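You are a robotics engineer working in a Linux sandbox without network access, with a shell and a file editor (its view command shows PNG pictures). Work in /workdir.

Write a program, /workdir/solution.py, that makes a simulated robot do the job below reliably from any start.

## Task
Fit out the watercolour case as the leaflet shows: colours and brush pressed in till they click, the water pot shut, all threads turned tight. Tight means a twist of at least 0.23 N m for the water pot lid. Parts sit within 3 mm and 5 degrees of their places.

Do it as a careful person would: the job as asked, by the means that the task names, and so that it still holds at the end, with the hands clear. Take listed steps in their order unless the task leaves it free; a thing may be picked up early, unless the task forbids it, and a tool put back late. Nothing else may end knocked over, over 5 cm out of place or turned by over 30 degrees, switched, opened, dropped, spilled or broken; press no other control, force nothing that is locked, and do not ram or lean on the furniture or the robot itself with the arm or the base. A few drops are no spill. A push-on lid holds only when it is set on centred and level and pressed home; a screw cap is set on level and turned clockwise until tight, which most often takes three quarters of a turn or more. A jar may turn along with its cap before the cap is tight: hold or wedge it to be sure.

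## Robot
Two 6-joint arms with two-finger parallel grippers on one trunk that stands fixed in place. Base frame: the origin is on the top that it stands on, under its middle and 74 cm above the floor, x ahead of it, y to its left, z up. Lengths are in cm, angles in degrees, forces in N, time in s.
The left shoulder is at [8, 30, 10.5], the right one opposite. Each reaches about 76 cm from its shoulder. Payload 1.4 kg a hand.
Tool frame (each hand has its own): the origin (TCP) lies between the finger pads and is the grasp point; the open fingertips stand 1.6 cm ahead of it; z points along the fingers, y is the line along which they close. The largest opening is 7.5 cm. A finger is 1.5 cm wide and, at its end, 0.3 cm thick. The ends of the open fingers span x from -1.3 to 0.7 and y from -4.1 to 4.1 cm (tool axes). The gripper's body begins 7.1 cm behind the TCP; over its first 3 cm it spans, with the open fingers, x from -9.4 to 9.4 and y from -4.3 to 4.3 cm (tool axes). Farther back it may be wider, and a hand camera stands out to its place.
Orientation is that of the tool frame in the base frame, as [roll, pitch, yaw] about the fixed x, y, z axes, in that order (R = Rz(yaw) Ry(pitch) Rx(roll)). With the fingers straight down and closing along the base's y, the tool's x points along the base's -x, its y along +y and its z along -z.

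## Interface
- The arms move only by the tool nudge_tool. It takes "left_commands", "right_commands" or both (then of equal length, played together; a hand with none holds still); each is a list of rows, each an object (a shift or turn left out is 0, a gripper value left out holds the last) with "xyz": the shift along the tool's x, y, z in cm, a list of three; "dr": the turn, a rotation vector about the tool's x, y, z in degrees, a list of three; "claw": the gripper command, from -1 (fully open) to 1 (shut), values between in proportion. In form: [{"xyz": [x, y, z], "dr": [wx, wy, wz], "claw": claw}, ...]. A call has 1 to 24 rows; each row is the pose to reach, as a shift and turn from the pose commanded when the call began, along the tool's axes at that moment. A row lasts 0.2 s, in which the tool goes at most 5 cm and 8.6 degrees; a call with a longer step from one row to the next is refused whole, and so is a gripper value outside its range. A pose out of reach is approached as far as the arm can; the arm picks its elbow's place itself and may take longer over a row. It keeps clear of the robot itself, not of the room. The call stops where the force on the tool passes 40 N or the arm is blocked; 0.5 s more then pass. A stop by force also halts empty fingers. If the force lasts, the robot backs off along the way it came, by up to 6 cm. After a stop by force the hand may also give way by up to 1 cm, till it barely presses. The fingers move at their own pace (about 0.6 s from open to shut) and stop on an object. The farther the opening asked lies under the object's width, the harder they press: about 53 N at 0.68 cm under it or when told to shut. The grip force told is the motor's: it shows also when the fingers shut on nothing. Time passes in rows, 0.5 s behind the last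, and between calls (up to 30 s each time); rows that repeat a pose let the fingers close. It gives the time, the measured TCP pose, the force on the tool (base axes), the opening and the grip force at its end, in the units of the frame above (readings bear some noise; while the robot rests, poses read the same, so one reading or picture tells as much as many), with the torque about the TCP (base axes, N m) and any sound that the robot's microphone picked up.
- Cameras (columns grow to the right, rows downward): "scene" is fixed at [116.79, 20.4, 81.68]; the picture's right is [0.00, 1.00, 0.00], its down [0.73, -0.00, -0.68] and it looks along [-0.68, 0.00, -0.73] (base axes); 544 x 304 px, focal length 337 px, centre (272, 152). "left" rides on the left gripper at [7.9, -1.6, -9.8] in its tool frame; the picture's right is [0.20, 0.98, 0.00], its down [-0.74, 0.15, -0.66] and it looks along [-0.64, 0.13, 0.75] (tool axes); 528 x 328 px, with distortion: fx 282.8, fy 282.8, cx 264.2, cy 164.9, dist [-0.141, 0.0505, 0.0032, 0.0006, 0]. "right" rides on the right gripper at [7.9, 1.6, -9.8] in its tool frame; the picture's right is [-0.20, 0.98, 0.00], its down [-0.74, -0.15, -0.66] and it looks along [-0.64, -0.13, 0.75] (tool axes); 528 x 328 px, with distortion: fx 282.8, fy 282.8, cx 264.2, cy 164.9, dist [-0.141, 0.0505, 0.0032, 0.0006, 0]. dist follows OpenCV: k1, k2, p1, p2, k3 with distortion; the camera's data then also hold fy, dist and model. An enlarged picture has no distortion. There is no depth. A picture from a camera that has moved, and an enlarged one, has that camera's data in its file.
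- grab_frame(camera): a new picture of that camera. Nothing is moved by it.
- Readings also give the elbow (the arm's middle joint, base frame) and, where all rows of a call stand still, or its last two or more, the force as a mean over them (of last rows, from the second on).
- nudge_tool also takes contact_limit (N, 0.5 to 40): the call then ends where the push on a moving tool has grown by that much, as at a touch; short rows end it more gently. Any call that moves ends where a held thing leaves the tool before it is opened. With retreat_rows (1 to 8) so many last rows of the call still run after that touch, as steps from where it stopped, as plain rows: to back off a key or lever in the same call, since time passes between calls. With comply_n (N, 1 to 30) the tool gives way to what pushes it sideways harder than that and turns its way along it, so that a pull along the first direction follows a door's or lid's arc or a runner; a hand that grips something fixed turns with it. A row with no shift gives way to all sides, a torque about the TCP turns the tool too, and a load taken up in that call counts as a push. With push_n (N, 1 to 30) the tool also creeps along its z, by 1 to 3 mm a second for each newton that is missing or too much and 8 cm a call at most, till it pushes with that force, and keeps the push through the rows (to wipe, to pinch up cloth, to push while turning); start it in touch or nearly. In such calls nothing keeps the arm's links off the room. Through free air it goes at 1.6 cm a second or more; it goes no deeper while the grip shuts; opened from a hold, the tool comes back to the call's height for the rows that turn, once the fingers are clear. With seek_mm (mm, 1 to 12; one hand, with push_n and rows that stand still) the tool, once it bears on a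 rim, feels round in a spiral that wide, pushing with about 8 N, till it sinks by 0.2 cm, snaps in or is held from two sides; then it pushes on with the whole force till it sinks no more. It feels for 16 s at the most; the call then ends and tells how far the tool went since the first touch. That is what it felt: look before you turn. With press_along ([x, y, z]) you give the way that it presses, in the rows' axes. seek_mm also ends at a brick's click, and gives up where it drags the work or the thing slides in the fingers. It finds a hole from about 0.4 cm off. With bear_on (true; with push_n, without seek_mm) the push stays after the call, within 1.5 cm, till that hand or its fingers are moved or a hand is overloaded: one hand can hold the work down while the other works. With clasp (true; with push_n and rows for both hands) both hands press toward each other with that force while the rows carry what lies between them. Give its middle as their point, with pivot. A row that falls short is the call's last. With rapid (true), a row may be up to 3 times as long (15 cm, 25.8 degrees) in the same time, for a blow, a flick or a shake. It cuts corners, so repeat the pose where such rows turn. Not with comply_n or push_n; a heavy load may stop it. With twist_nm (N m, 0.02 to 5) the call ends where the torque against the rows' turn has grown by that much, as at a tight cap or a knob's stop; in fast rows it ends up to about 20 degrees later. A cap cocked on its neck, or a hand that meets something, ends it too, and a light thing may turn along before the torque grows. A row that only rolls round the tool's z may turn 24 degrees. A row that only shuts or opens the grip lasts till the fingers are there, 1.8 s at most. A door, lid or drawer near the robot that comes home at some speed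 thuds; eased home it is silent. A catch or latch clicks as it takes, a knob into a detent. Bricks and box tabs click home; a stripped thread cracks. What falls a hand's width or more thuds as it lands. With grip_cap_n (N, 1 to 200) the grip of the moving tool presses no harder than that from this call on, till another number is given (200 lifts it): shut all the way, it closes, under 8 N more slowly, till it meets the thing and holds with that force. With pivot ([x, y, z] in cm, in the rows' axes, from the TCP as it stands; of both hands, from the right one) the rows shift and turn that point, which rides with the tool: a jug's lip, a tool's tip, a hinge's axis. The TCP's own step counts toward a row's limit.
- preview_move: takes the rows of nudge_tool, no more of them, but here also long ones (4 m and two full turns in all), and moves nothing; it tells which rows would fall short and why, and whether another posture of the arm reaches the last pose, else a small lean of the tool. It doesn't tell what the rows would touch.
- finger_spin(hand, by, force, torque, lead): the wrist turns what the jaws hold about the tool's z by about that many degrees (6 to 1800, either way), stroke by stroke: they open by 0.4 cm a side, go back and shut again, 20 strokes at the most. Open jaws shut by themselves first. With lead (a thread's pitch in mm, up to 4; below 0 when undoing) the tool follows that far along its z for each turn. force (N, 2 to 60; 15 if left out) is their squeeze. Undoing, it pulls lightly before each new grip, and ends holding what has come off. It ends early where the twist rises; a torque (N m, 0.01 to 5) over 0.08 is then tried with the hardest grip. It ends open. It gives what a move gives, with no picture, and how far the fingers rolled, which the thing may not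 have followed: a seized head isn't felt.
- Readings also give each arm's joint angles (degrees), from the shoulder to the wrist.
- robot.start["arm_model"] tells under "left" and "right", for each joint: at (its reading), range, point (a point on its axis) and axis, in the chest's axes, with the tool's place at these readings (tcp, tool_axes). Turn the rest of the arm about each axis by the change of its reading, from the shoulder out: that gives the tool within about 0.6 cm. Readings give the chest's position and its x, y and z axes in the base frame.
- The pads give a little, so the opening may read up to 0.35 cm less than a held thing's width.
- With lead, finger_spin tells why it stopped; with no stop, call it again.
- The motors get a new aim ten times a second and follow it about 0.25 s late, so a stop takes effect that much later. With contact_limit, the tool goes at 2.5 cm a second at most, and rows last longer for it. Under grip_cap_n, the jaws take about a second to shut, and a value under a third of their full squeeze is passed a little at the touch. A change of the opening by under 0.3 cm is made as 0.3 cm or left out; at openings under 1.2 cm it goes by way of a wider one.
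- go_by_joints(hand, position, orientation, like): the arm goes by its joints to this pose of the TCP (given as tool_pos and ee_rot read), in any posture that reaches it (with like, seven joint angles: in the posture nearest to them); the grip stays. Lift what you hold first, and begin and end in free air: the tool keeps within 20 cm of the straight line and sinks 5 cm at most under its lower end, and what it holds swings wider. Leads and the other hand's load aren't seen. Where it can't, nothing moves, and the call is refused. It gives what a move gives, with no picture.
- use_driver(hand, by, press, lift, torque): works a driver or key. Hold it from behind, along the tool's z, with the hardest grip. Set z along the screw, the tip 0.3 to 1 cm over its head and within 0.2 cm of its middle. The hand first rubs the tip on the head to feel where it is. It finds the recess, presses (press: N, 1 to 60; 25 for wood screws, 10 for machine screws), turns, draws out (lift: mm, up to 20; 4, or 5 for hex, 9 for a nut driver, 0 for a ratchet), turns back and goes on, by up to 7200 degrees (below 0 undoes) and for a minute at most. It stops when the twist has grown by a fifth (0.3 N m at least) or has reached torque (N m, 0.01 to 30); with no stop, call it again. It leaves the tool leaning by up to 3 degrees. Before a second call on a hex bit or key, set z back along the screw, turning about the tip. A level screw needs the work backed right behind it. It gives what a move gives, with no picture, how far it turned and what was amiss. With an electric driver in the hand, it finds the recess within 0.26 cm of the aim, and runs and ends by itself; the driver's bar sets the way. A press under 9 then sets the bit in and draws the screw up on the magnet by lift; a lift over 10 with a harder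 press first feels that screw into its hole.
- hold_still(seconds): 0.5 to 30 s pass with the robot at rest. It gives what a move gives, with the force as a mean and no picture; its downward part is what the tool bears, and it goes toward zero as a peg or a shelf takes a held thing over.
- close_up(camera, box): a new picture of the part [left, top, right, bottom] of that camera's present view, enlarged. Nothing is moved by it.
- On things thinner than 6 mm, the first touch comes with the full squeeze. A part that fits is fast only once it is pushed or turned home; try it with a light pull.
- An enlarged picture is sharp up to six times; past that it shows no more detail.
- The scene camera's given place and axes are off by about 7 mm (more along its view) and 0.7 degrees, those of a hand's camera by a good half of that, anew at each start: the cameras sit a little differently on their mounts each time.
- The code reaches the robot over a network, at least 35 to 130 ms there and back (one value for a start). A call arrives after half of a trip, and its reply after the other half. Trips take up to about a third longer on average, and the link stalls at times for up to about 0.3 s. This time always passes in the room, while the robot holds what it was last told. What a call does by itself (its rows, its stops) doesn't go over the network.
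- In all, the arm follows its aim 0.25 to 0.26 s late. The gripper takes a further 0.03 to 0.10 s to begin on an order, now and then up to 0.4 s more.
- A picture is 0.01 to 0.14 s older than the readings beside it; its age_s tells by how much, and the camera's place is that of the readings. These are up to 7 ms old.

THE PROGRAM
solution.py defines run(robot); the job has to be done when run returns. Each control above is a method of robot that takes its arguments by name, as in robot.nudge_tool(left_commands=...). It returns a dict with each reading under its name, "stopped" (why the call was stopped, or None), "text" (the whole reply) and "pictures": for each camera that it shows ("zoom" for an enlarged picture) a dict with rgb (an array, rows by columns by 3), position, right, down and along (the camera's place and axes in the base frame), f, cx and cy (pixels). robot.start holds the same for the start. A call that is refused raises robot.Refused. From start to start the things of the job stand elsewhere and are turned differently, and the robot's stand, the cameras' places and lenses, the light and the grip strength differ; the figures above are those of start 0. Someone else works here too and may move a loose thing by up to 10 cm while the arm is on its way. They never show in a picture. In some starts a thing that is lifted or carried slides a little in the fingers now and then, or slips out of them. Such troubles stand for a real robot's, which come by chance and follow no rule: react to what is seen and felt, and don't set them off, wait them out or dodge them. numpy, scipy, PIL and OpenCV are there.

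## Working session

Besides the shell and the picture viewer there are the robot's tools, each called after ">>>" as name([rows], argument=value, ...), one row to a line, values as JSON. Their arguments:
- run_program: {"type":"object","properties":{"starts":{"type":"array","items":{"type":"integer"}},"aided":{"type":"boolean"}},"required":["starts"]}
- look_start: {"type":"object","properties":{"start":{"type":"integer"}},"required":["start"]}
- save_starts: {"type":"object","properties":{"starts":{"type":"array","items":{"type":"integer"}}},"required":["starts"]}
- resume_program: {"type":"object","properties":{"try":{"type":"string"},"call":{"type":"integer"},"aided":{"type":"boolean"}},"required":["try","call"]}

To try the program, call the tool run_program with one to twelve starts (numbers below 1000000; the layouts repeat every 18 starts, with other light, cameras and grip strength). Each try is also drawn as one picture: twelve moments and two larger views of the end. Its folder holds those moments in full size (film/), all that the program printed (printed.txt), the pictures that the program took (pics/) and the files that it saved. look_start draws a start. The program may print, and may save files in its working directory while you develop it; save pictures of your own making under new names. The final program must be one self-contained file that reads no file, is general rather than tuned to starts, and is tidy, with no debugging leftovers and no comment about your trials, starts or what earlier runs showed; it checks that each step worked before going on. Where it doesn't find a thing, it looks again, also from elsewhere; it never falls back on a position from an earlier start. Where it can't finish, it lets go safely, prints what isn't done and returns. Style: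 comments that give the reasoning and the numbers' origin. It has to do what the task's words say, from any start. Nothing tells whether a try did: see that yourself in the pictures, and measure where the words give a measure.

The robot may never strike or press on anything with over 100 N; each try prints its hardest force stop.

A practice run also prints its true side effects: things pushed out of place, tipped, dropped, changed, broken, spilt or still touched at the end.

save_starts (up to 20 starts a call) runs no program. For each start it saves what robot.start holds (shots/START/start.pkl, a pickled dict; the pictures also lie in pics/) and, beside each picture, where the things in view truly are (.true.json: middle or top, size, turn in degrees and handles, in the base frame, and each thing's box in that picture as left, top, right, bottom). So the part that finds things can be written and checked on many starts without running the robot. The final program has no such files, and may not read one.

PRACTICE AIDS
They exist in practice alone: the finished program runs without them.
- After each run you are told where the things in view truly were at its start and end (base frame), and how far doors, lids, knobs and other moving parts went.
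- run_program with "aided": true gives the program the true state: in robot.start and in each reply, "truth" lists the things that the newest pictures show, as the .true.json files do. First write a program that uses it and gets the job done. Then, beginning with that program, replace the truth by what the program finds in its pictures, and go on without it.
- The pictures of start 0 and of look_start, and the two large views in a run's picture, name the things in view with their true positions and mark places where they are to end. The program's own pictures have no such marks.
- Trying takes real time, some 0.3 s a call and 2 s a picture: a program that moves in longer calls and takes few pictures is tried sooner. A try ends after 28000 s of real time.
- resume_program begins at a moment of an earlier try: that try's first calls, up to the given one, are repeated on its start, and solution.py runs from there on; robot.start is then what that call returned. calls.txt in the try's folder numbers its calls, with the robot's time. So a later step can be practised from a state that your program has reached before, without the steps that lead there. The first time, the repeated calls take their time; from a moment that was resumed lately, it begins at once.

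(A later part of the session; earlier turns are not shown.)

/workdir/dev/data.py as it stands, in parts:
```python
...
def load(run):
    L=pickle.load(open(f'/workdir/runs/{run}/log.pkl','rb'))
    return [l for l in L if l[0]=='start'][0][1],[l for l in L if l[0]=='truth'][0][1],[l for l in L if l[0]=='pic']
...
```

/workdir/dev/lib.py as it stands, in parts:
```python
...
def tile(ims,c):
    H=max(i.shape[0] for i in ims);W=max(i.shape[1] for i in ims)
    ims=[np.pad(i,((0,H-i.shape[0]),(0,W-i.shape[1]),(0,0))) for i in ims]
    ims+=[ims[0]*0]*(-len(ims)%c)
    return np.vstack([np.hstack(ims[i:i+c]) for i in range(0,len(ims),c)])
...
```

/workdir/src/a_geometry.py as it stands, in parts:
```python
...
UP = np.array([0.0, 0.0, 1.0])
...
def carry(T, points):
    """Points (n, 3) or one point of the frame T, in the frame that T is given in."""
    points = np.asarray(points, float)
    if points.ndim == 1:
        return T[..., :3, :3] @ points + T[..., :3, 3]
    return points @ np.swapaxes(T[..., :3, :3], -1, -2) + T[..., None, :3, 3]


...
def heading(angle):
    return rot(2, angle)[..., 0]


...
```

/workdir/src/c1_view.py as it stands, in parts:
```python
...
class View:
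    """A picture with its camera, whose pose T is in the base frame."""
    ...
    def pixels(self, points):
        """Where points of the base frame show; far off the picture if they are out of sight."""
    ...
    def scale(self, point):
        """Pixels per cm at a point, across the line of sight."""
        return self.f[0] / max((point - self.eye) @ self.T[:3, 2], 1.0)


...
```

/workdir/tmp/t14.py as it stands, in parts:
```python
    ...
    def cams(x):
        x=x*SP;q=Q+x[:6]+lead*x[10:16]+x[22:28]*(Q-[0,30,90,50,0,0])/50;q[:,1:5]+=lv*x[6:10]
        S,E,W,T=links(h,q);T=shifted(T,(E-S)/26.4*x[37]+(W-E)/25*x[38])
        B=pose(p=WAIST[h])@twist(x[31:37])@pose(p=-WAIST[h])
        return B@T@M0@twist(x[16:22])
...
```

```bash
cd /workdir; cat src/e_plan.py src/f_hand.py; cat dev/lib.py dev/data.py dev/log.py dev/e5.py
```

```text
# ======================================================================================
# Keeping clear: the robot keeps its arms off itself, but not off the room.
# ======================================================================================

CAMERA_IN_TOOL = {side: np.array([7.85, 1.6 * sign, -9.75]) for side, sign in MIRROR.items()}
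# Balls (x, thickness, z, radius) along the two edges of a finger, from pictures of the hand: it
# is a flat triangle, straight on the camera's side and spreading to x = -9.4 on the other.
FINGER = np.array([[0.45, 0.15, 1.3, 0.2], [0.45, 0.25, 0.3, 0.3], [0.4, 0.35, -0.8, 0.4],
                   [0.3, 0.55, -2.2, 0.6], [0.0, 0.9, -4.0, 1.0], [-0.3, 1.2, -6.0, 1.3],
                   [-0.3, 0.15, 1.3, 0.2], [-0.9, 0.25, 0.3, 0.3], [-1.5, 0.35, -0.8, 0.4],
                   [-2.4, 0.55, -2.2, 0.6], [-4.2, 0.9, -4.0, 1.0], [-6.0, 1.2, -5.8, 1.3],
                   [-8.2, 1.2, -6.5, 1.3]])
RAIL = np.array([[x, y, -8.5, 1.4] for x in (-7.5, -4, -0.5) for y in (-2.9, 2.9)])
MOTOR = np.array([[-4.4, 0, z, 3.2] for z in (-11, -14, -17, -20)])
# The robot's own fixed parts: the mast between the arms, and each arm's column and foot plate.
MAST = solid(pose(), (0, 0, 10), (0, 0, 10), 5.5)
COLUMNS = {side: [solid(pose(), (*at[:2], 7), (0, 0, 7), 6.0),
                  solid(pose(), (*at[:2], 1), (*FOOT_PLATE / 2, 1))] for side, at in WAIST.items()}


def hand_balls(side, opening):
    """Balls in the tool frame that cover a hand; the twelve at the fingers' ends come first."""
    fingers = np.concatenate([(FINGER + [0, opening / 2, 0, 0]) * [1, s, 1, 1] for s in (1, -1)])
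    fingers = fingers[np.argsort(fingers[:, 2] < -1, kind="stable")]
    camera = CAMERA_IN_TOOL[side]
    stalk = [[*(camera + k * (np.array([-2, 0, -13]) - camera)), r]
             for k, r in ((0, 1.6), (0.35, 1.0), (0.65, 1.0))]
    return np.concatenate([fingers, RAIL, MOTOR, stalk])


def arm_balls(base, q, balls):
    """Centres and radii of the hand's balls, then of nine along the arm, in the base frame."""
    shoulder, elbow, wrist, T = links(base, q)
    along = [elbow + k * (wrist - elbow) for k in (1, 0.8, 0.6, 0.4, 0.2, 0)]
    along += [shoulder + k * (elbow - shoulder) for k in (0.8, 0.6, 0.4)]
    return (np.concatenate([carry(T, balls[:, :3]), np.stack(along, -2)], -2),
            np.r_[balls[:, 3], 4.2, 4, 4, 4.5, 5, 5, 4, 4, 4])


def distance(points, obstacle):
    to_box, half, radius, margin = obstacle
    d = np.abs(carry(to_box, points)) - half
    across = np.hypot(np.maximum(d[..., 0], 0), np.maximum(d[..., 1], 0)) - radius
    across += np.minimum(np.maximum(d[..., 0], d[..., 1]), 0)
    return (np.hypot(np.maximum(across, 0), np.maximum(d[..., 2], 0))
            + np.minimum(np.maximum(across, d[..., 2]), 0) - margin)


class Space:
    """What one arm, with a given opening and load, has to keep clear of."""

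    def __init__(self, hand, opening, obstacles, other, load=None):
        self.side, self.base, self.obstacles = hand.side, hand.base, obstacles
        self.other_arm = arm_balls(other.base, other.q, hand_balls(other.side, other.opening))
        self.balls = hand_balls(hand.side, opening)
        self.fine = 12  # the balls that do the work, and so may come close
        if load is not None:
            self.balls, self.fine = np.concatenate([load, self.balls]), 12 + len(load)

    def gaps(self, q):
        """For each posture, the clearance of the fingertips with the load, and of the rest."""
        q = np.atleast_2d(q)
        result = np.full((2, len(q)), -99.0)
        valid = np.flatnonzero(leeway(q) >= 0)
        for part in np.array_split(valid, len(valid) // 500 + 1) if len(valid) else ():
            points, radii = arm_balls(self.base, q[part], self.balls)
            gap = points[..., 2].copy()
            for obstacle in self.obstacles + [MAST]:
                gap = np.minimum(gap, distance(points, obstacle))
            for side, column in COLUMNS.items():
                n = len(self.balls) if side == self.side else len(radii)
                for obstacle in column:
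                    gap[:, :n] = np.minimum(gap[:, :n], distance(points[:, :n], obstacle))
            # Its own upper arm is in the way of the hand when the arm is folded.
            n = len(self.balls)
            own = norm(points[:, :n, None] - points[:, None, -3:], axis=-1).min(-1) - 3.5
            gap[:, :n] = np.minimum(gap[:, :n], own)
            centres, sizes = self.other_arm
            if norm(points[:, ::4, None] - centres[::3], axis=-1).min() < 30:
                gap = np.minimum(gap, (norm(points[:, :, None] - centres, axis=-1) - sizes).min(-1))
            gap -= radii
            result[:, part] = gap[:, :self.fine].min(1), gap[:, self.fine:].min(1)
        return result

    def gap(self, q):
        return self.gaps(q).min(0)

    def dense(self, corners):
        """A way through these postures, in steps of 3 degrees at the most."""
        way = [corners[0][None]]
        for a, b in zip(corners, corners[1:]):
            way.append(np.linspace(a, b, int(np.abs(b - a).max() / 3) + 2)[1:])
        return np.concatenate(way)

    def route(self, start, goal, margin):
        """A way between two postures that keeps the margin. Where an end of it lies closer to
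        something than that, the way has to draw off from there steadily."""
        ends = np.array([start, goal])
        tips, end_gaps = forward(self.base, ends)[:, :3, 3], self.gaps(ends)

        def clear(way):
            away = norm(forward(self.base, way)[:, None, :3, 3] - tips, axis=-1)
            need = (end_gaps[:, None] - 0.3 + 0.15 * away).min(-1)
            return (self.gaps(way) >= np.minimum(need, margin)).all()

        straight = self.dense([start, goal])
        arch = np.sin(np.linspace(0, np.pi, len(straight)))[:, None] ** 0.7 * UP
        for height in (0, 2, 4, 7, 11):
            way = inverse(self.base, shifted(forward(self.base, straight), height * arch))
            way = straight if height == 0 else self.dense(way) if leeway(way).min() > 0 else None
            if way is not None and clear(way):
                return way
        # Else two trees of postures grow toward each other. They stay between the waist angles
        # of the ends, give or take 30 degrees, and fold the arm rather than stretch it, since
        # furniture beside the table is not known.
        low = np.maximum(np.minimum(*ends) - [30, 50, 30, 60, 30, 60], LOWEST + 4)
        high = np.minimum(np.maximum(*ends) + [30, 5, 40, 30, 30, 60], HIGHEST - 4)
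        rng = np.random.default_rng(0)
        trees, weight = ([[start]], [[goal]]), np.array([1, 1, 1, 0.6, 0.5, 0.3])

        def grow(tree, toward, step):
            branch = tree[norm((np.array([b[-1] for b in tree]) - toward) * weight, axis=1).argmin()]
            move = toward - branch[-1]
            new = branch[-1] + move * min(1, step / max(norm(move * weight), 1e-6))
            if clear(self.dense([branch[-1], new])):
                tree.append(branch + [new])
                return True
            return False

        for turn in range(1500):
            one, other = trees[turn % 2], trees[1 - turn % 2]
            if grow(one, rng.uniform(low, high), rng.uniform(8, 30)) and grow(other, one[-1][-1], 999):
                corners, way = trees[0][-1] + trees[1][-1][-2::-1], [start]
                while len(corners) > 1:
                    far = next(k for k in range(len(corners) - 1, 0, -1)
                               if k == 1 or clear(self.dense([corners[0], corners[k]])))
                    corners = corners[far:]
                    way.append(corners[0])
                return self.dense(way)
        raise Trouble("no clear way for the arm")


# ======================================================================================
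# Moving a hand. The joints stop short of their aim by their friction, and the motors' readings
# are off by some degrees; both are learnt while the program runs.
# ======================================================================================

def plain(values):
    return [float(v) for v in values]


class Hand:
    def __init__(self, robot, side):
        self.robot, self.side = robot, side
        self.errors = np.zeros(len(ERROR_SPREAD))
        # How far each joint trails its aim when it has moved up, and down.
        self.lag = np.array([[0.45, 1.35, 0.95, 1.35, 1.1, 0.9]] * 2)
        self.take(robot.start)
        self.aim = None
        self.grip = 1 - self.opening / 3.75

    def take(self, reply):
        """Note the readings of a reply."""
        self.reply = reply
        turn = Rotation.from_euler("xyz", reply[self.side + "_ee_rot"], degrees=True).as_matrix()
        self.read_pose = pose(turn, reply[self.side + "_tool_pos"])
        j, s = reply[self.side + "_joint angles"], MIRROR[self.side]
        self.read = np.array([s * j[0], j[1], j[3], j[4], s * (j[5] - 90), s * j[6]])
        fine = inverse(self.side, self.read_pose)  # the pose is told with more digits
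        if np.abs(fine - self.read).max() < 0.2:
            self.read = fine
        self.opening = reply[self.side + "_gripper_width"]
        return reply

    @property
    def q(self):
        """The true joint angles."""
        return self.read + joint_errors(self.side, self.read, self.errors)

    @property
    def pose(self):
        return forward(self.side, self.q)

    def reading_at(self, q):
        read = q - joint_errors(self.side, q, self.errors)
        return q - joint_errors(self.side, read, self.errors)

    def anchor(self):
        """Rows count from the commanded pose, which can't be read: set it to a known one."""
        T = self.read_pose
        angles = Rotation.from_matrix(T[:3, :3]).as_euler("xyz", degrees=True)
        self.take(self.robot.go_by_joints(hand=self.side, position=plain(T[:3, 3]), orientation=plain(angles),
                                          like=plain(self.reply[self.side + "_joint angles"])))
        self.aim = T

    def rows(self, poses):
        """Rows for nudge_tool that lead from the commanded pose through these."""
        steps = [untwist(inv(self.aim) @ T) for T in poses]
        return [{"xyz": plain(s[:3]), "dr": plain(s[3:]), "claw": float(self.grip)} for s in steps]

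    def command(self, poses, **options):
        """Command these poses in turn; tells why it stopped, if it did."""
        if self.aim is None:
            self.anchor()
        way = []
        for a, b in zip([self.aim, *poses], poses):
            step = untwist(inv(a) @ b)
            count = int(max(norm(step[:3]) / 4.9, norm(step[3:]) / 8.4)) + 1
            way += list(between(a, b, np.arange(1, count + 1) / count))
        for k in range(0, len(way), 24):
            part = way[k:k + 24]
            self.take(self.robot.nudge_tool(**{self.side + "_commands": self.rows(part)}, **options))
            self.aim = part[-1]
            if self.reply["stopped"]:
                self.aim = None
                return self.reply["stopped"]
        return None

    def follow(self, way, pace=1.0, **options):
        """Move through these true postures, each joint led by its lag."""
        way = self.reading_at(np.atleast_2d(way))
        poses = forward(self.side, np.concatenate([self.read[None], way]))
        cost = np.maximum(norm(np.diff(poses[:, :3, 3], axis=0), axis=1) / 3.6,
                          np.array([norm(untwist(inv(a) @ b)[3:]) for a, b in zip(poses, poses[1:])]) / 6.5)
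        cost = np.r_[0, np.cumsum(cost / pace + 1e-6)]
        marks = np.linspace(0, cost[-1], int(cost[-1]) + 2)[1:]
        way = np.stack([np.interp(marks, cost, np.r_[a, b]) for a, b in zip(self.read, way.T)], -1)
        at, lead, aims = self.read, np.zeros(6), []
        for q in way:
            moves = np.abs(q - at) > 0.08
            lead = np.where(moves, np.where(q > at, self.lag[0], -self.lag[1]), lead)
            at = np.where(moves, q, at)
            aims.append(np.clip(q + lead, LOWEST, HIGHEST))
        stopped = self.command(forward(self.side, np.array(aims + aims[-1:])), **options)
        self.lead = lead
        self.wanted = way[-1]
        return stopped

    def learn(self):
        """After a move through free air, take in by how much the joints missed."""
        miss = self.wanted - self.read
        self.lag[0] += np.where(self.lead > 0, 0.6 * np.clip(miss, -0.5, 0.5), 0)
        self.lag[1] -= np.where(self.lead < 0, 0.6 * np.clip(miss, -0.5, 0.5), 0)
        self.lag = np.clip(self.lag, 0.1, 3.0)

    def set_opening(self, opening, **options):
        self.grip = np.clip(1 - opening / 3.75, -1, 1)
        if self.aim is None:
            self.anchor()
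        self.command([self.aim], **options)
import glob,pickle,json,time,sys
exec(''.join(open(f).read() for f in sorted(glob.glob('/workdir/src/*.py'))))
np.set_printoptions(precision=2,suppress=True,linewidth=170)
def wr(im,f='tmp/a.png'): cv2.imwrite(f,np.ascontiguousarray(np.clip(im,0,255).astype(np.uint8)[...,::-1]))
def tile(ims,c):
    H=max(i.shape[0] for i in ims);W=max(i.shape[1] for i in ims)
    ims=[np.pad(i,((0,H-i.shape[0]),(0,W-i.shape[1]),(0,0))) for i in ims]
    ims+=[ims[0]*0]*(-len(ims)%c)
    return np.vstack([np.hstack(ims[i:i+c]) for i in range(0,len(ims),c)])
def things(s):
    d={}
    for c in ('scene','left','right'):
        for t in json.load(open(f'/workdir/shots/{s%18}/pics/000_{c}.true.json'))['things']:
            if 'size' in t: d.setdefault((t['name'],tuple(t['centre'])),t)
    return list(d.values())
def draw(im,v,P,col=(255,0,255),closed=True,k=1):
    cv2.polylines(im,[np.round(np.clip((v.pixels(P)+.5)*k-.5,-3000,3000)*8).astype(np.int32)],closed,col,1,cv2.LINE_AA,3)
from dev.lib import *
def load(run):
    L=pickle.load(open(f'/workdir/runs/{run}/log.pkl','rb'))
    return [l for l in L if l[0]=='start'][0][1],[l for l in L if l[0]=='truth'][0][1],[l for l in L if l[0]=='pic']
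RUNS=sorted(r.split('/')[-1] for r in glob.glob('/workdir/runs/01[12]_*'))
def hider(v,P):
    S=solids_of('leaflet',P['leaflet'])[:1]
    def hidden(p):
        ray=p+(v.eye-p)/norm(v.eye-p)*np.arange(0,min(60,norm(v.eye-p)),1.)[:,None]
        return distance(ray,S[0]).min()<0 or distance(p[None],solids_of('case',P['case'])[0])[0]<0.3 or min(norm(p-w) for w in WAIST.values())>90
    return hidden


import pickle, time
np.set_printoptions(precision=2, suppress=True, linewidth=170)
LOG = []
def slim(r): return {k: v for k, v in r.items() if k not in ('pictures', 'arm_model')}
def save(): pickle.dump(LOG, open('log.pkl', 'wb'))

def look_candidates(side, P, dists):
    az0 = bearing(P - WAIST[side])
    a, t, d = grid(np.arange(-100, 101, 25), [-20, 0, 15, 30, 45], dists); r = 0 * a
    a2, t2, r2, d2 = grid([-15, 0, 15], [30, 45, 60], [-90, -60, 60, 90], dists)
    a, t, r, d = (np.r_[u, v] for u, v in ((a, a2), (t, t2), (r, r2), (d, d2)))
    T = tool(np.zeros(3), az0 + a, t, r)
    ray = np.array([-0.39, -0.1 * MIRROR[side], 0.92])
    T[:, :3, 3] = P - (T[:, :3, :3] @ (CAMERA_IN_TOOL[side] + d[:, None] * ray)[..., None])[..., 0]
    steep = np.degrees(np.arccos(-(T[:, :3, :3] @ ray)[:, 2]))
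    return inverse(side, T), steep

def run(robot):
    tr = [t for t in robot.start['truth'] if t['name'] in ('watercolour case','water pot lid','water pot')]
    key = {'watercolour case':'case','water pot lid':'lid','water pot':'pot'}[tr[0]['name']]
    lay = min(LAYOUTS.values(), key=lambda l: norm(np.array(l[key][:2]) - tr[0]['centre'][:2]))
    P = {k: level(v[0], v[1], 0, v[2]) for k, v in lay.items() if k != 'blocks'}
    for i, v in enumerate(lay['blocks']): P['b%d' % i] = level(v[0], v[1], 0, v[2])
    P['brush'] = P['brush'] @ level(-0.65, 0, 1.2)
    v = View(robot.start['pictures']['scene'])
    LOG.append(('start', robot.start))
    if 'leaflet' in P: P['leaflet'] = P['leaflet'] @ level(0, -9.65)
    else: P['leaflet'] = find_leaflet(v, around(P['case'] @ level(5, 24), 16, 2, 30, 6))[0]
    LOG.append(('truth', P))
    zoom = 8 / v.scale(P['case'][:3, 3]); size = v.size / zoom
    n = np.ceil((v.size - 0.08 * size) / (0.92 * size)).astype(int)
    pts = v.pixels(np.array([T[:3, 3] for k, T in P.items()]))
    for x in np.linspace(0, v.size[0] - size[0], n[0]):
        for y in np.linspace(0, v.size[1] - size[1], n[1]):
            if ((pts > [x, y]) & (pts < [x + size[0], y + size[1]])).all(1).any():
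                r = robot.close_up(camera='scene', box=[int(x), int(y), int(x + size[0]), int(y + size[1])])
                LOG.append(('pic', 'scene', r['pictures']['zoom'], slim(r), 'tile'))
    print(list(slim(r)))
    hands = {s: Hand(robot, s) for s in MIRROR}
    side = min(MIRROR, key=lambda s: norm(P['case'][:3, 3] - WAIST[s])); h = hands[side]
    o = hands['left' if side == 'right' else 'right']
    sp = Space(side, 7.5, [s for k, T in P.items() for s in solids_of(k, T)], arm_balls(o.side, o.q, hand_balls(o.side, 7.5)))
    def go(q, tag):
        t0 = time.time(); way = sp.route(h.q, q, 3.0); t0 = time.time() - t0
        st = h.follow(way); miss = h.wanted - h.read; h.learn()
        r = robot.grab_frame(camera=side); LOG.append(('pic', side, r['pictures'][side], slim(r), tag, h.read, h.lead))
        if st or t0 > .5 or np.abs(miss).max() > 1.2: print(tag, len(way), '%.1fs' % t0, st, miss)
    try:
        Q, steep = look_candidates(side, carry(P['case'], [-3.1, 1.8, 1.2]), [20, 24, 28])
        Q = Q[(sp.gap(Q) > 3.5) & (steep < 48) & (leeway(Q) > 4)]
        done = [Q[norm(Q - np.median(Q, 0), axis=1).argmin()]]
        for k in range(6): done.append(Q[norm((Q[:, None] - np.array(done)) * [2, 2, 2, 1, 1, .5], axis=2).min(1).argmax()])
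        for q in done: go(q, 'case')
        for k in sorted(P, key=lambda k: bearing(P[k][:3, 3] - WAIST[side])):
            if k in ('case', 'leaflet', 'rest'): continue
            for dist in ([19, 22, 26], [19, 22]) if k in ('pot', 'lid', 'brush') else ([17, 19, 24],):
                Q, steep = look_candidates(side, carry(P[k], [0, 0, 3 if k == 'pot' else 1.5]), dist)
                cost = np.where((sp.gap(Q) > 2.5) & (leeway(Q) > 3), np.abs(steep - 25) + .1 * norm(Q - h.q, axis=1) + 100 * (norm(Q - h.q, axis=1) < 40) * (len(dist) == 2), np.inf)
                if np.isfinite(cost.min()): go(Q[cost.argmin()], k)
                else: print('no view', k)
    except Trouble as e: print(e)
    print(h.lag)
    save()
```

View /workdir/start0/pics/000_scene.png

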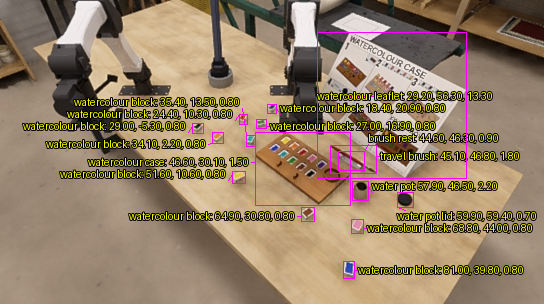

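```bash
cd /workdir; cat tmp/t10.py; cat tmp/t12.py; cat tmp/t16.py; ls runs; ls runs/011*| head -20
```

```text
from dev.data import *
out=pickle.load(open('tmp/obs.pkl','rb'))
def levers(h,q):
    S,E,W,T=links(h,q);rad=heading(q[...,0]);com=carry(T,[-4.4,0,-11])
    r=lambda p:(p*rad).sum(-1)
    tz=T[...,:3,2];side=np.cross(UP,rad)
    return np.stack([(r(com)+.7*r(W)+1.2*r(E)-2.9*r(S))/100,(r(com)+.7*r(W)-1.7*r(E))/50,(r(com)-r(W))/12,((com-W)*side).sum(-1)/6],-1)
def run(useblocks,SP,show=True):
  tot=[]
  for run,(st,P,res) in out.items():
    h=res[0]['h'];H=Hand.__new__(Hand);H.side=h;H.take(st);M0=inv(H.read_pose)@View(st['pictures'][h]).T
    V=[View(o['v']) for o in res];G=np.array([v.T for v in V]);Q=inverse(h,G@inv(M0));lead=np.sign([o['lead'] for o in res]);lv=levers(h,Q)
    bad=np.isnan(Q).any(1);Q[bad]=np.array([o['read'] for o in res])[bad];lv=levers(h,Q)
    def cams(x):
        x=x*SP;q=Q+x[:6]+lead*x[10:16]+x[22:28]*(Q-[0,30,90,50,0,0])/50;q[:,1:5]+=lv*x[6:10]
        return forward(h,q)@M0@twist(x[16:22])
    def rs(x,ub=True):
        C=cams(x);case=P['case']@level(x[28]*(.04 if useblocks else 5),x[29]*(.04 if useblocks else 5),0,x[30]*(.4 if useblocks else 5));rc=[];rb=[]
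        for o,v,c in zip(res,V,C):
            if o['case'] is not None:
                d=untwist(inv(c@o['case'][0])@case);rc.append(d)
            v.T=c
            for k,px,_ in o['blocks']: rb.append((v.on_plane(px,1.6)-P[k][:3,3])[:2])
        return np.array(rc),np.array(rb)
    def f(x):
        rc,rb=rs(x);return np.r_[x,(rc/[.1,.1,.1,.25,.25,.25]).ravel(),rb.ravel()/.12*useblocks]
    r=least_squares(f,np.zeros(31),loss='soft_l1');rc,rb=rs(r.x);x=r.x*SP
    tot.append(np.r_[np.sqrt((rc**2).mean(0)),np.median(norm(rb,axis=1)),norm(rb,axis=1).max()])
    if show: print(run,'off',x[:6],'sag',x[6:10],'play',x[10:16],'\n     mount',x[16:22],'scale',x[22:28],'case',x[28:]*5,'\n     ',tot[-1])
  print('mean',np.mean(tot,0))
base=lambda sag=1.,play=.3,sc=0:np.r_[[3]*6,[sag]*4,[play]*6,[.35]*3,[.5]*3,[sc]*6,1,1,1]+1e-9
run(True,base())
run(True,base(0,0),False);run(True,base(1,0),False);run(True,base(0,.3),False);run(True,base(1,.3,.5),False)
run(False,base(),False);run(False,base(0,0),False)
from dev.data import *
out=pickle.load(open('tmp/obs.pkl','rb'))
def levers(h,q):
    S,E,W,T=links(h,q);rad=heading(q[...,0]);com=carry(T,[-4.4,0,-11])
    r=lambda p:(p*rad).sum(-1)
    tz=T[...,:3,2];side=np.cross(UP,rad)
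    return np.stack([(r(com)+.7*r(W)+1.2*r(E)-2.9*r(S))/100,(r(com)+.7*r(W)-1.7*r(E))/50,(r(com)-r(W))/12,((com-W)*side).sum(-1)/6],-1)
def run(useblocks,SP,show=True):
  tot=[]
  for run,(st,P,res) in out.items():
    h=res[0]['h'];H=Hand.__new__(Hand);H.side=h;H.take(st);M0=inv(H.read_pose)@View(st['pictures'][h]).T
    V=[View(o['v']) for o in res];G=np.array([v.T for v in V]);Q=inverse(h,G@inv(M0));lead=np.sign([o['lead'] for o in res]);lv=levers(h,Q)
    bad=np.isnan(Q).any(1);Q[bad]=np.array([o['read'] for o in res])[bad];lv=levers(h,Q)
    def cams(x):
        x=x*SP;q=Q+x[:6]+lead*x[10:16]+x[22:28]*(Q-[0,30,90,50,0,0])/50;q[:,1:5]+=lv*x[6:10]
        S,E,W,T=links(h,q);T=shifted(T,(E-S)/26.4*x[37]+(W-E)/25*x[38])
        B=pose(p=WAIST[h])@twist(x[31:37])@pose(p=-WAIST[h])
        return B@T@M0@twist(x[16:22])
    def rs(x,ub=True):
        C=cams(x);case=P['case']@level(x[28]*(.04 if useblocks else 5),x[29]*(.04 if useblocks else 5),0,x[30]*(.4 if useblocks else 5));rc=[];rb=[]
        for o,v,c in zip(res,V,C):
            if o['case'] is not None:
                d=untwist(inv(c@o['case'][0])@case);rc.append(d)
            v.T=c
            for k,px,_ in o['blocks']: rb.append((v.on_plane(px,1.6)-P[k][:3,3])[:2])
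        return np.array(rc),np.array(rb)
    def f(x):
        rc,rb=rs(x);return np.r_[x,(rc/[.1,.1,.1,.25,.25,.25]).ravel(),rb.ravel()/.12*useblocks]
    r=least_squares(f,np.zeros(39),loss='soft_l1');rc,rb=rs(r.x);x=r.x*SP
    CAM[run,useblocks]=cams(r.x)
    tot.append(np.r_[np.sqrt((rc**2).mean(0)),np.median(norm(rb,axis=1)),norm(rb,axis=1).max()])
    if show: print(run,'off',x[:6],'sag',x[6:10],'play',x[10:16],'\n     mount',x[16:22],'scale',x[22:28],'case',x[28:31],'base',x[31:],'\n     ',tot[-1])
  print('mean',np.mean(tot,0))

base=lambda sag=1.,play=.3,sc=0,bt=0,br=0,ln=0:np.r_[[3]*6,[sag]*4,[play]*6,[.35]*3,[.5]*3,[sc]*6,1,1,1,[bt]*3,br,br,0,ln,ln]+1e-9

CAM={}
run(True,base(bt=.5,br=.7),False);run(False,base(bt=.4,br=.6),False)
pickle.dump(CAM,open('tmp/cams.pkl','wb'))
from dev.data import *
for s in list(range(20))+[24,25,27]:
    st=pickle.load(open(f'shots/{s}/start.pkl','rb'));v=View(st['pictures']['scene'])
    sh=find_foot_plates(v);tr=json.load(open(f'shots/{s}/pics/000_scene.true.json'))['things']
    d=[(np.array(t['box'][:2])+t['box'][2:])/2-.5-v.pixels(np.array(t['centre'])) for t in tr if 'block' in t['name']]
    print(s,sh,np.median(d,0),end=' | ')
print()
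out=pickle.load(open('tmp/obs.pkl','rb'));CAM=pickle.load(open('tmp/cams.pkl','rb'))
for run,(st,P,res) in out.items():
    pics=load(run)[2];VV=[(View(l[2]),'tile') for l in pics if l[4]=='tile']
    for o,c in zip(res,CAM[run,True]): v=View(o['v']);v.T=c;VV.append((v,o['tag']))
    t0=time.time()
    for v,tag in VV:
        hd=hider(v,P);o=[]
        best={}
        for n,T,m in find_round(v,hd)+[('brush',*f) for f in find_brush(v,hd)]:
            e=untwist(inv(P[n])@T);k=(n,round(e[0]),round(e[1]))
            if k not in best or m<best[k][0]: best[k]=(m,e)
        for k,(m,e) in best.items(): o.append('%s %s %.2f'%(k[0],e[[0,1,2,5]] if k[0]=='brush' else e[:2],m))
        if o or tag in('pot','lid','brush'): print(run[-2:],tag,o)
    print((time.time()-t0)/len(VV))
002_start0
003_start9
004_start0
005_start0
006_start0
006_start5
008_start9
009_start0
010_start0
011_start36
011_start37
011_start43
011_start45
runs/011_start36:
calls.txt
film
film.png
log.pkl
pics
printed.txt
solution.py

runs/011_start37:
calls.txt
film
film.png
log.pkl
pics
printed.txt
solution.py

runs/011_start43:
calls.txt
```

```bash
cd /workdir; cat tmp/t9.py; cat dev/layouts.py | cut -c1-900; cat runs/011_start36/printed.txt; head -c 1500 runs/011_start36/calls.txt; cat tmp/lay.py
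```

```text
from dev.data import *
out={}
for run in RUNS:
    st,P,pics=load(run);t0=time.time();res=[];line=[]
    for l in pics:
        v=View(l[2]);h=l[1]
        if l[4]=='tile':
            if v.shows(carry(P['case'],WELLS['red'])):
                t1=time.time();T,sc=find_case(v,level(*v.on_plane(v.centre,1)[:2]),40,180);f=fit_patches(v,T,*well_colours(()),(1,1,.01,.01,.01,4),4)
                print('  scene %.1f %.2f %.1fs'%(sc,f.share,time.time()-t1),untwist(inv(P['case'])@f.T)[[0,1,5]])
            continue
        M=inv(forward(h,l[5]))@v.T;o=dict(h=h,read=l[5],lead=l[6],M=M,v=v,blocks=[],case=None,tag=l[4])
        if v.shows(carry(P['case'],well_colours(())[0]),10).sum()>=6:
            T,sc=find_case(v,P['case'],5,10)
            f=fit_patches(v,T,*well_colours(()),(1.5,1.5,1.5,5,5,5),9)
            line.append('%s %.1f/%.2f/%.2f/%.2f'%(l[4],sc,f.share,f.error,f.blur if f.share else 0))
            if f.share>.5: o['case']=(inv(v.T)@f.T,f.covariance)
        for T,c in find_blocks(v,hider(v,P)):
            k=min([k for k in P if k[0]=='b' and k!='brush'],key=lambda k:norm(P[k][:2,3]-T[:2,3]))
            if norm(v.eye-T[:3,3])<32: o['blocks'].append((k,v.pixels(carry(T,UP*1.6)),T))
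        res.append(o)
    print(run,' '.join(line),'%.1fs'%(time.time()-t0));out[run]=(st,P,res)
    print(np.std([untwist(inv(res[0]['M'])@o['M']) for o in res],axis=0),res[0]['M'][:3,3])
for r in out.values():
    for o in r[2]: o['v']=dict(rgb=o['v'].rgb.astype(np.uint8),right=o['v'].T[:3,0],down=o['v'].T[:3,1],along=o['v'].T[:3,2],position=o['v'].eye,f=o['v'].f[0],cx=o['v'].centre[0]+.5,cy=o['v'].centre[1]+.5,dist=o['v'].dist)
pickle.dump(out,open('tmp/obs.pkl','wb'))
R=pickle.load(open('tmp/cols.pkl','rb'))
for k in range(10):
    a=R[R[:,0]==k];n=a[:,1:4]/a[:,4:7]*255
    print(COLOURS[k],len(a),n.min(0).round(),np.median(n,0).round(),n.max(0).round())

LAYOUTS={0: {'case': [46.6, 30.1, 45.0], 'pot': [57.9, 46.5, 51.0], 'lid': [59.9, 59.4, -116.0], 'brush': [45.1, 46.8, 47.0], 'rest': [44.6, 46.3, 47.0], 'leaflet': [29.2, 56.3, 39.0], 'blocks': [[51.6, 10.6, 32.0], [34.1, 2.2, 56.0], [24.4, 10.3, 75.0], [68.8, 44.0, 57.0], [18.4, 20.9, 61.0], [81.0, 39.8, 73.0], [35.4, 13.5, 72.0], [27.0, 16.9, 21.0], [64.9, 30.8, 37.0], [29.0, -5.3, 57.0]]}, 1: {'case': [43.5, -33.6, -60.0], 'pot': [67.0, -37.1, -19.0], 'lid': [65.6, -55.1, 152.0], 'brush': [52.8, -22.3, -46.0], 'blocks': [[26.6, -23.1, -65.0], [27.3, -4.5, -16.0], [26.6, -11.5, -40.0], [50.1, -62.4, -26.0], [45.3, -11.9, -53.0], [58.9, -52.1, -37.0], [21.4, -31.7, -26.0], [31.1, -15.1, -52.0], [39.8, -50.9, -73.0], [14.9, -27.8, -68.0]]}, 2: {'case': [46.8, 27.6, 29.0], 'pot': [67.9, 35.3, 46.0], 'lid': [68.3, 50.9, -130.0], 'brush': [39.2, 40.3, 49.0], 'rest': [38.8, 39.8, 49.0], 'le
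['stopped', 'text', '2.69 times; it has an f, cx and cy of its own', 'truth']
b8 34 0.0s None [-0.31 -1.7   0.21 -0.42  0.13 -0.29]
b5 15 0.0s None [ 0.14  3.34 -5.46  3.31 -0.4   0.12]
b3 6 0.0s None [-0.09 -0.41 -2.95  2.35 -0.08 -0.13]
[[0.45 0.83 1.33 0.98 0.98 0.83]
 [0.44 2.02 0.63 1.92 0.97 1.14]]
1 0.1 s close_up
2 0.1 s close_up
3 0.2 s close_up
4 0.3 s close_up
5 1.1 s go_by_joints
6 2.9 s nudge_tool
7 3.0 s grab_frame
8 6.3 s nudge_tool
9 6.4 s grab_frame
10 11.8 s nudge_tool
11 14.1 s nudge_tool
12 14.2 s grab_frame
13 19.6 s nudge_tool
14 21.4 s nudge_tool
15 21.4 s grab_frame
16 26.9 s nudge_tool
17 28.4 s nudge_tool
18 28.5 s grab_frame
19 33.9 s nudge_tool
20 36.3 s nudge_tool
21 36.4 s grab_frame
22 41.8 s nudge_tool
23 43.8 s nudge_tool
24 43.9 s grab_frame
25 47.8 s nudge_tool
26 47.9 s grab_frame
27 49.9 s nudge_tool
28 50.0 s grab_frame
29 51.8 s nudge_tool
30 51.9 s grab_frame
31 54.5 s nudge_tool
32 54.6 s grab_frame
33 56.2 s nudge_tool
34 56.3 s grab_frame
35 57.8 s nudge_tool
36 57.8 s grab_frame
37 60.5 s nudge_tool
38 60.5 s grab_frame
39 65.1 s nudge_tool
40 65.2 s grab_frame
41 67.2 s nudge_tool
42 67.3 s grab_frame
43 68.9 s nudge_tool
44 69.0 s grab_frame
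45 70.8 s nudge_tool
46 70.9 s grab_frame
47 72.9 s nudge_tool
48 73.0 s grab_frame
49 75.0 s nudge_tool
50 75.0 s grab_frame
51 77.0 s nudge_tool
52 77.1 s grab_frame
53 79.2 s nudge_tool
54 79.3 s grab_frame
55 80.9 s nudge_tool
56 81.0 s grab_frame
import json,glob,numpy as np,cv2,sys,pickle
from dev.explib import *
def things(s):
    d={}
    for c in ('scene','left','right'):
        for t in json.load(open(f'shots/{s}/pics/000_{c}.true.json'))['things']:
            d[(t['name'],tuple(t['centre']))]=t
    return list(d.values())
if __name__=='__main__':
  ims=[]
  for s in [int(a) for a in sys.argv[1:]]:
    k=3.2;im=np.full((int(125*k),int(165*k),3),255,np.uint8)
    P=lambda p:(int((p[1]+82)*k),int((p[0]+25)*k))
    for h in (-30,30):
        cv2.circle(im,P((6,h)),int(5*k),(0,0,0),-1)
        for r in (46,60,66): cv2.circle(im,P((6,h)),int(r*k),(210,210,210),1)
    cv2.circle(im,P((-1,0)),int(4.5*k),(0,0,0),-1)
    T=things(s)
    for t in T:
        if 'size' not in t: continue
        a,b=t['size'][:2];c=np.array(t['centre'][:2]);R=rz(t.get('yaw',0))[:2,:2]
        pts=np.array([P(c+R@[x*a/2,y*b/2]) for x,y in ((-1,-1),(1,-1),(1,1),(-1,1))])
        col={'watercolour block':(0,0,255),'water pot':(255,0,0),'water pot lid':(0,0,0),'watercolour case':(0,80,160),'watercolour leaflet':(0,160,0)}.get(t['name'],(160,0,160))
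        cv2.polylines(im,[pts],True,col,1)
        if t['name']=='watercolour case': cv2.circle(im,P(c+R@[10.1,2.6]),int(2.4*k),col,1)
    st=pickle.load(open(f'shots/{s}/start.pkl','rb'))
    for h in ('left','right'): cv2.drawMarker(im,P(st[h+'_tool_pos']),(0,160,255),0,10,2)
    cv2.putText(im,f"{s} n={len(T)}",(3,15),0,.5,(0,0,0));cv2.rectangle(im,(0,0),im.shape[1::-1],(0,0,0))
    ims.append(im)
  cv2.imwrite('tmp/a.png',np.vstack([np.hstack(ims[i:i+3]) for i in range(0,len(ims),3)]))
```

```bash
cd /workdir; cat > tmp/t17.py <<'E'
from dev.data import *
out=pickle.load(open('tmp/obs.pkl','rb'));CAM=pickle.load(open('tmp/cams.pkl','rb'))
ims=[]
for run,(st,P,res) in out.items():
    for o,c in zip(res,CAM[run,True]):
        if o['tag'] not in('pot','lid'): continue
        v=View(o['v']);v.T=c;n=o['tag'];T=P[n]
        at=v.pixels(carry(T,UP*(2.5 if n=='pot' else .7)));h=int(v.scale(T[:3,3])*3.6)
        k=300/(2*h);A=np.array([[k,0,150-k*at[0]],[0,k,150-k*at[1]]])
        im=cv2.warpAffine(v.rgb,A,(300,300),flags=cv2.INTER_CUBIC);im=np.clip(im,0,255).astype(np.uint8)
        for r,z in DARK[n]+([(2,0)] if n=='pot' else []):
            p=v.pixels(carry(T,r*heading(np.arange(0,360,20))+UP*z))@A[:,:2].T+A[:,2]
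            for q in p: cv2.circle(im,tuple(int(round(a)) for a in q),1,(255,0,255),-1)
        ims.append(im)
wr(tile(ims,4))
E
./py tmp/t17.py
```

```text
(no output)
```

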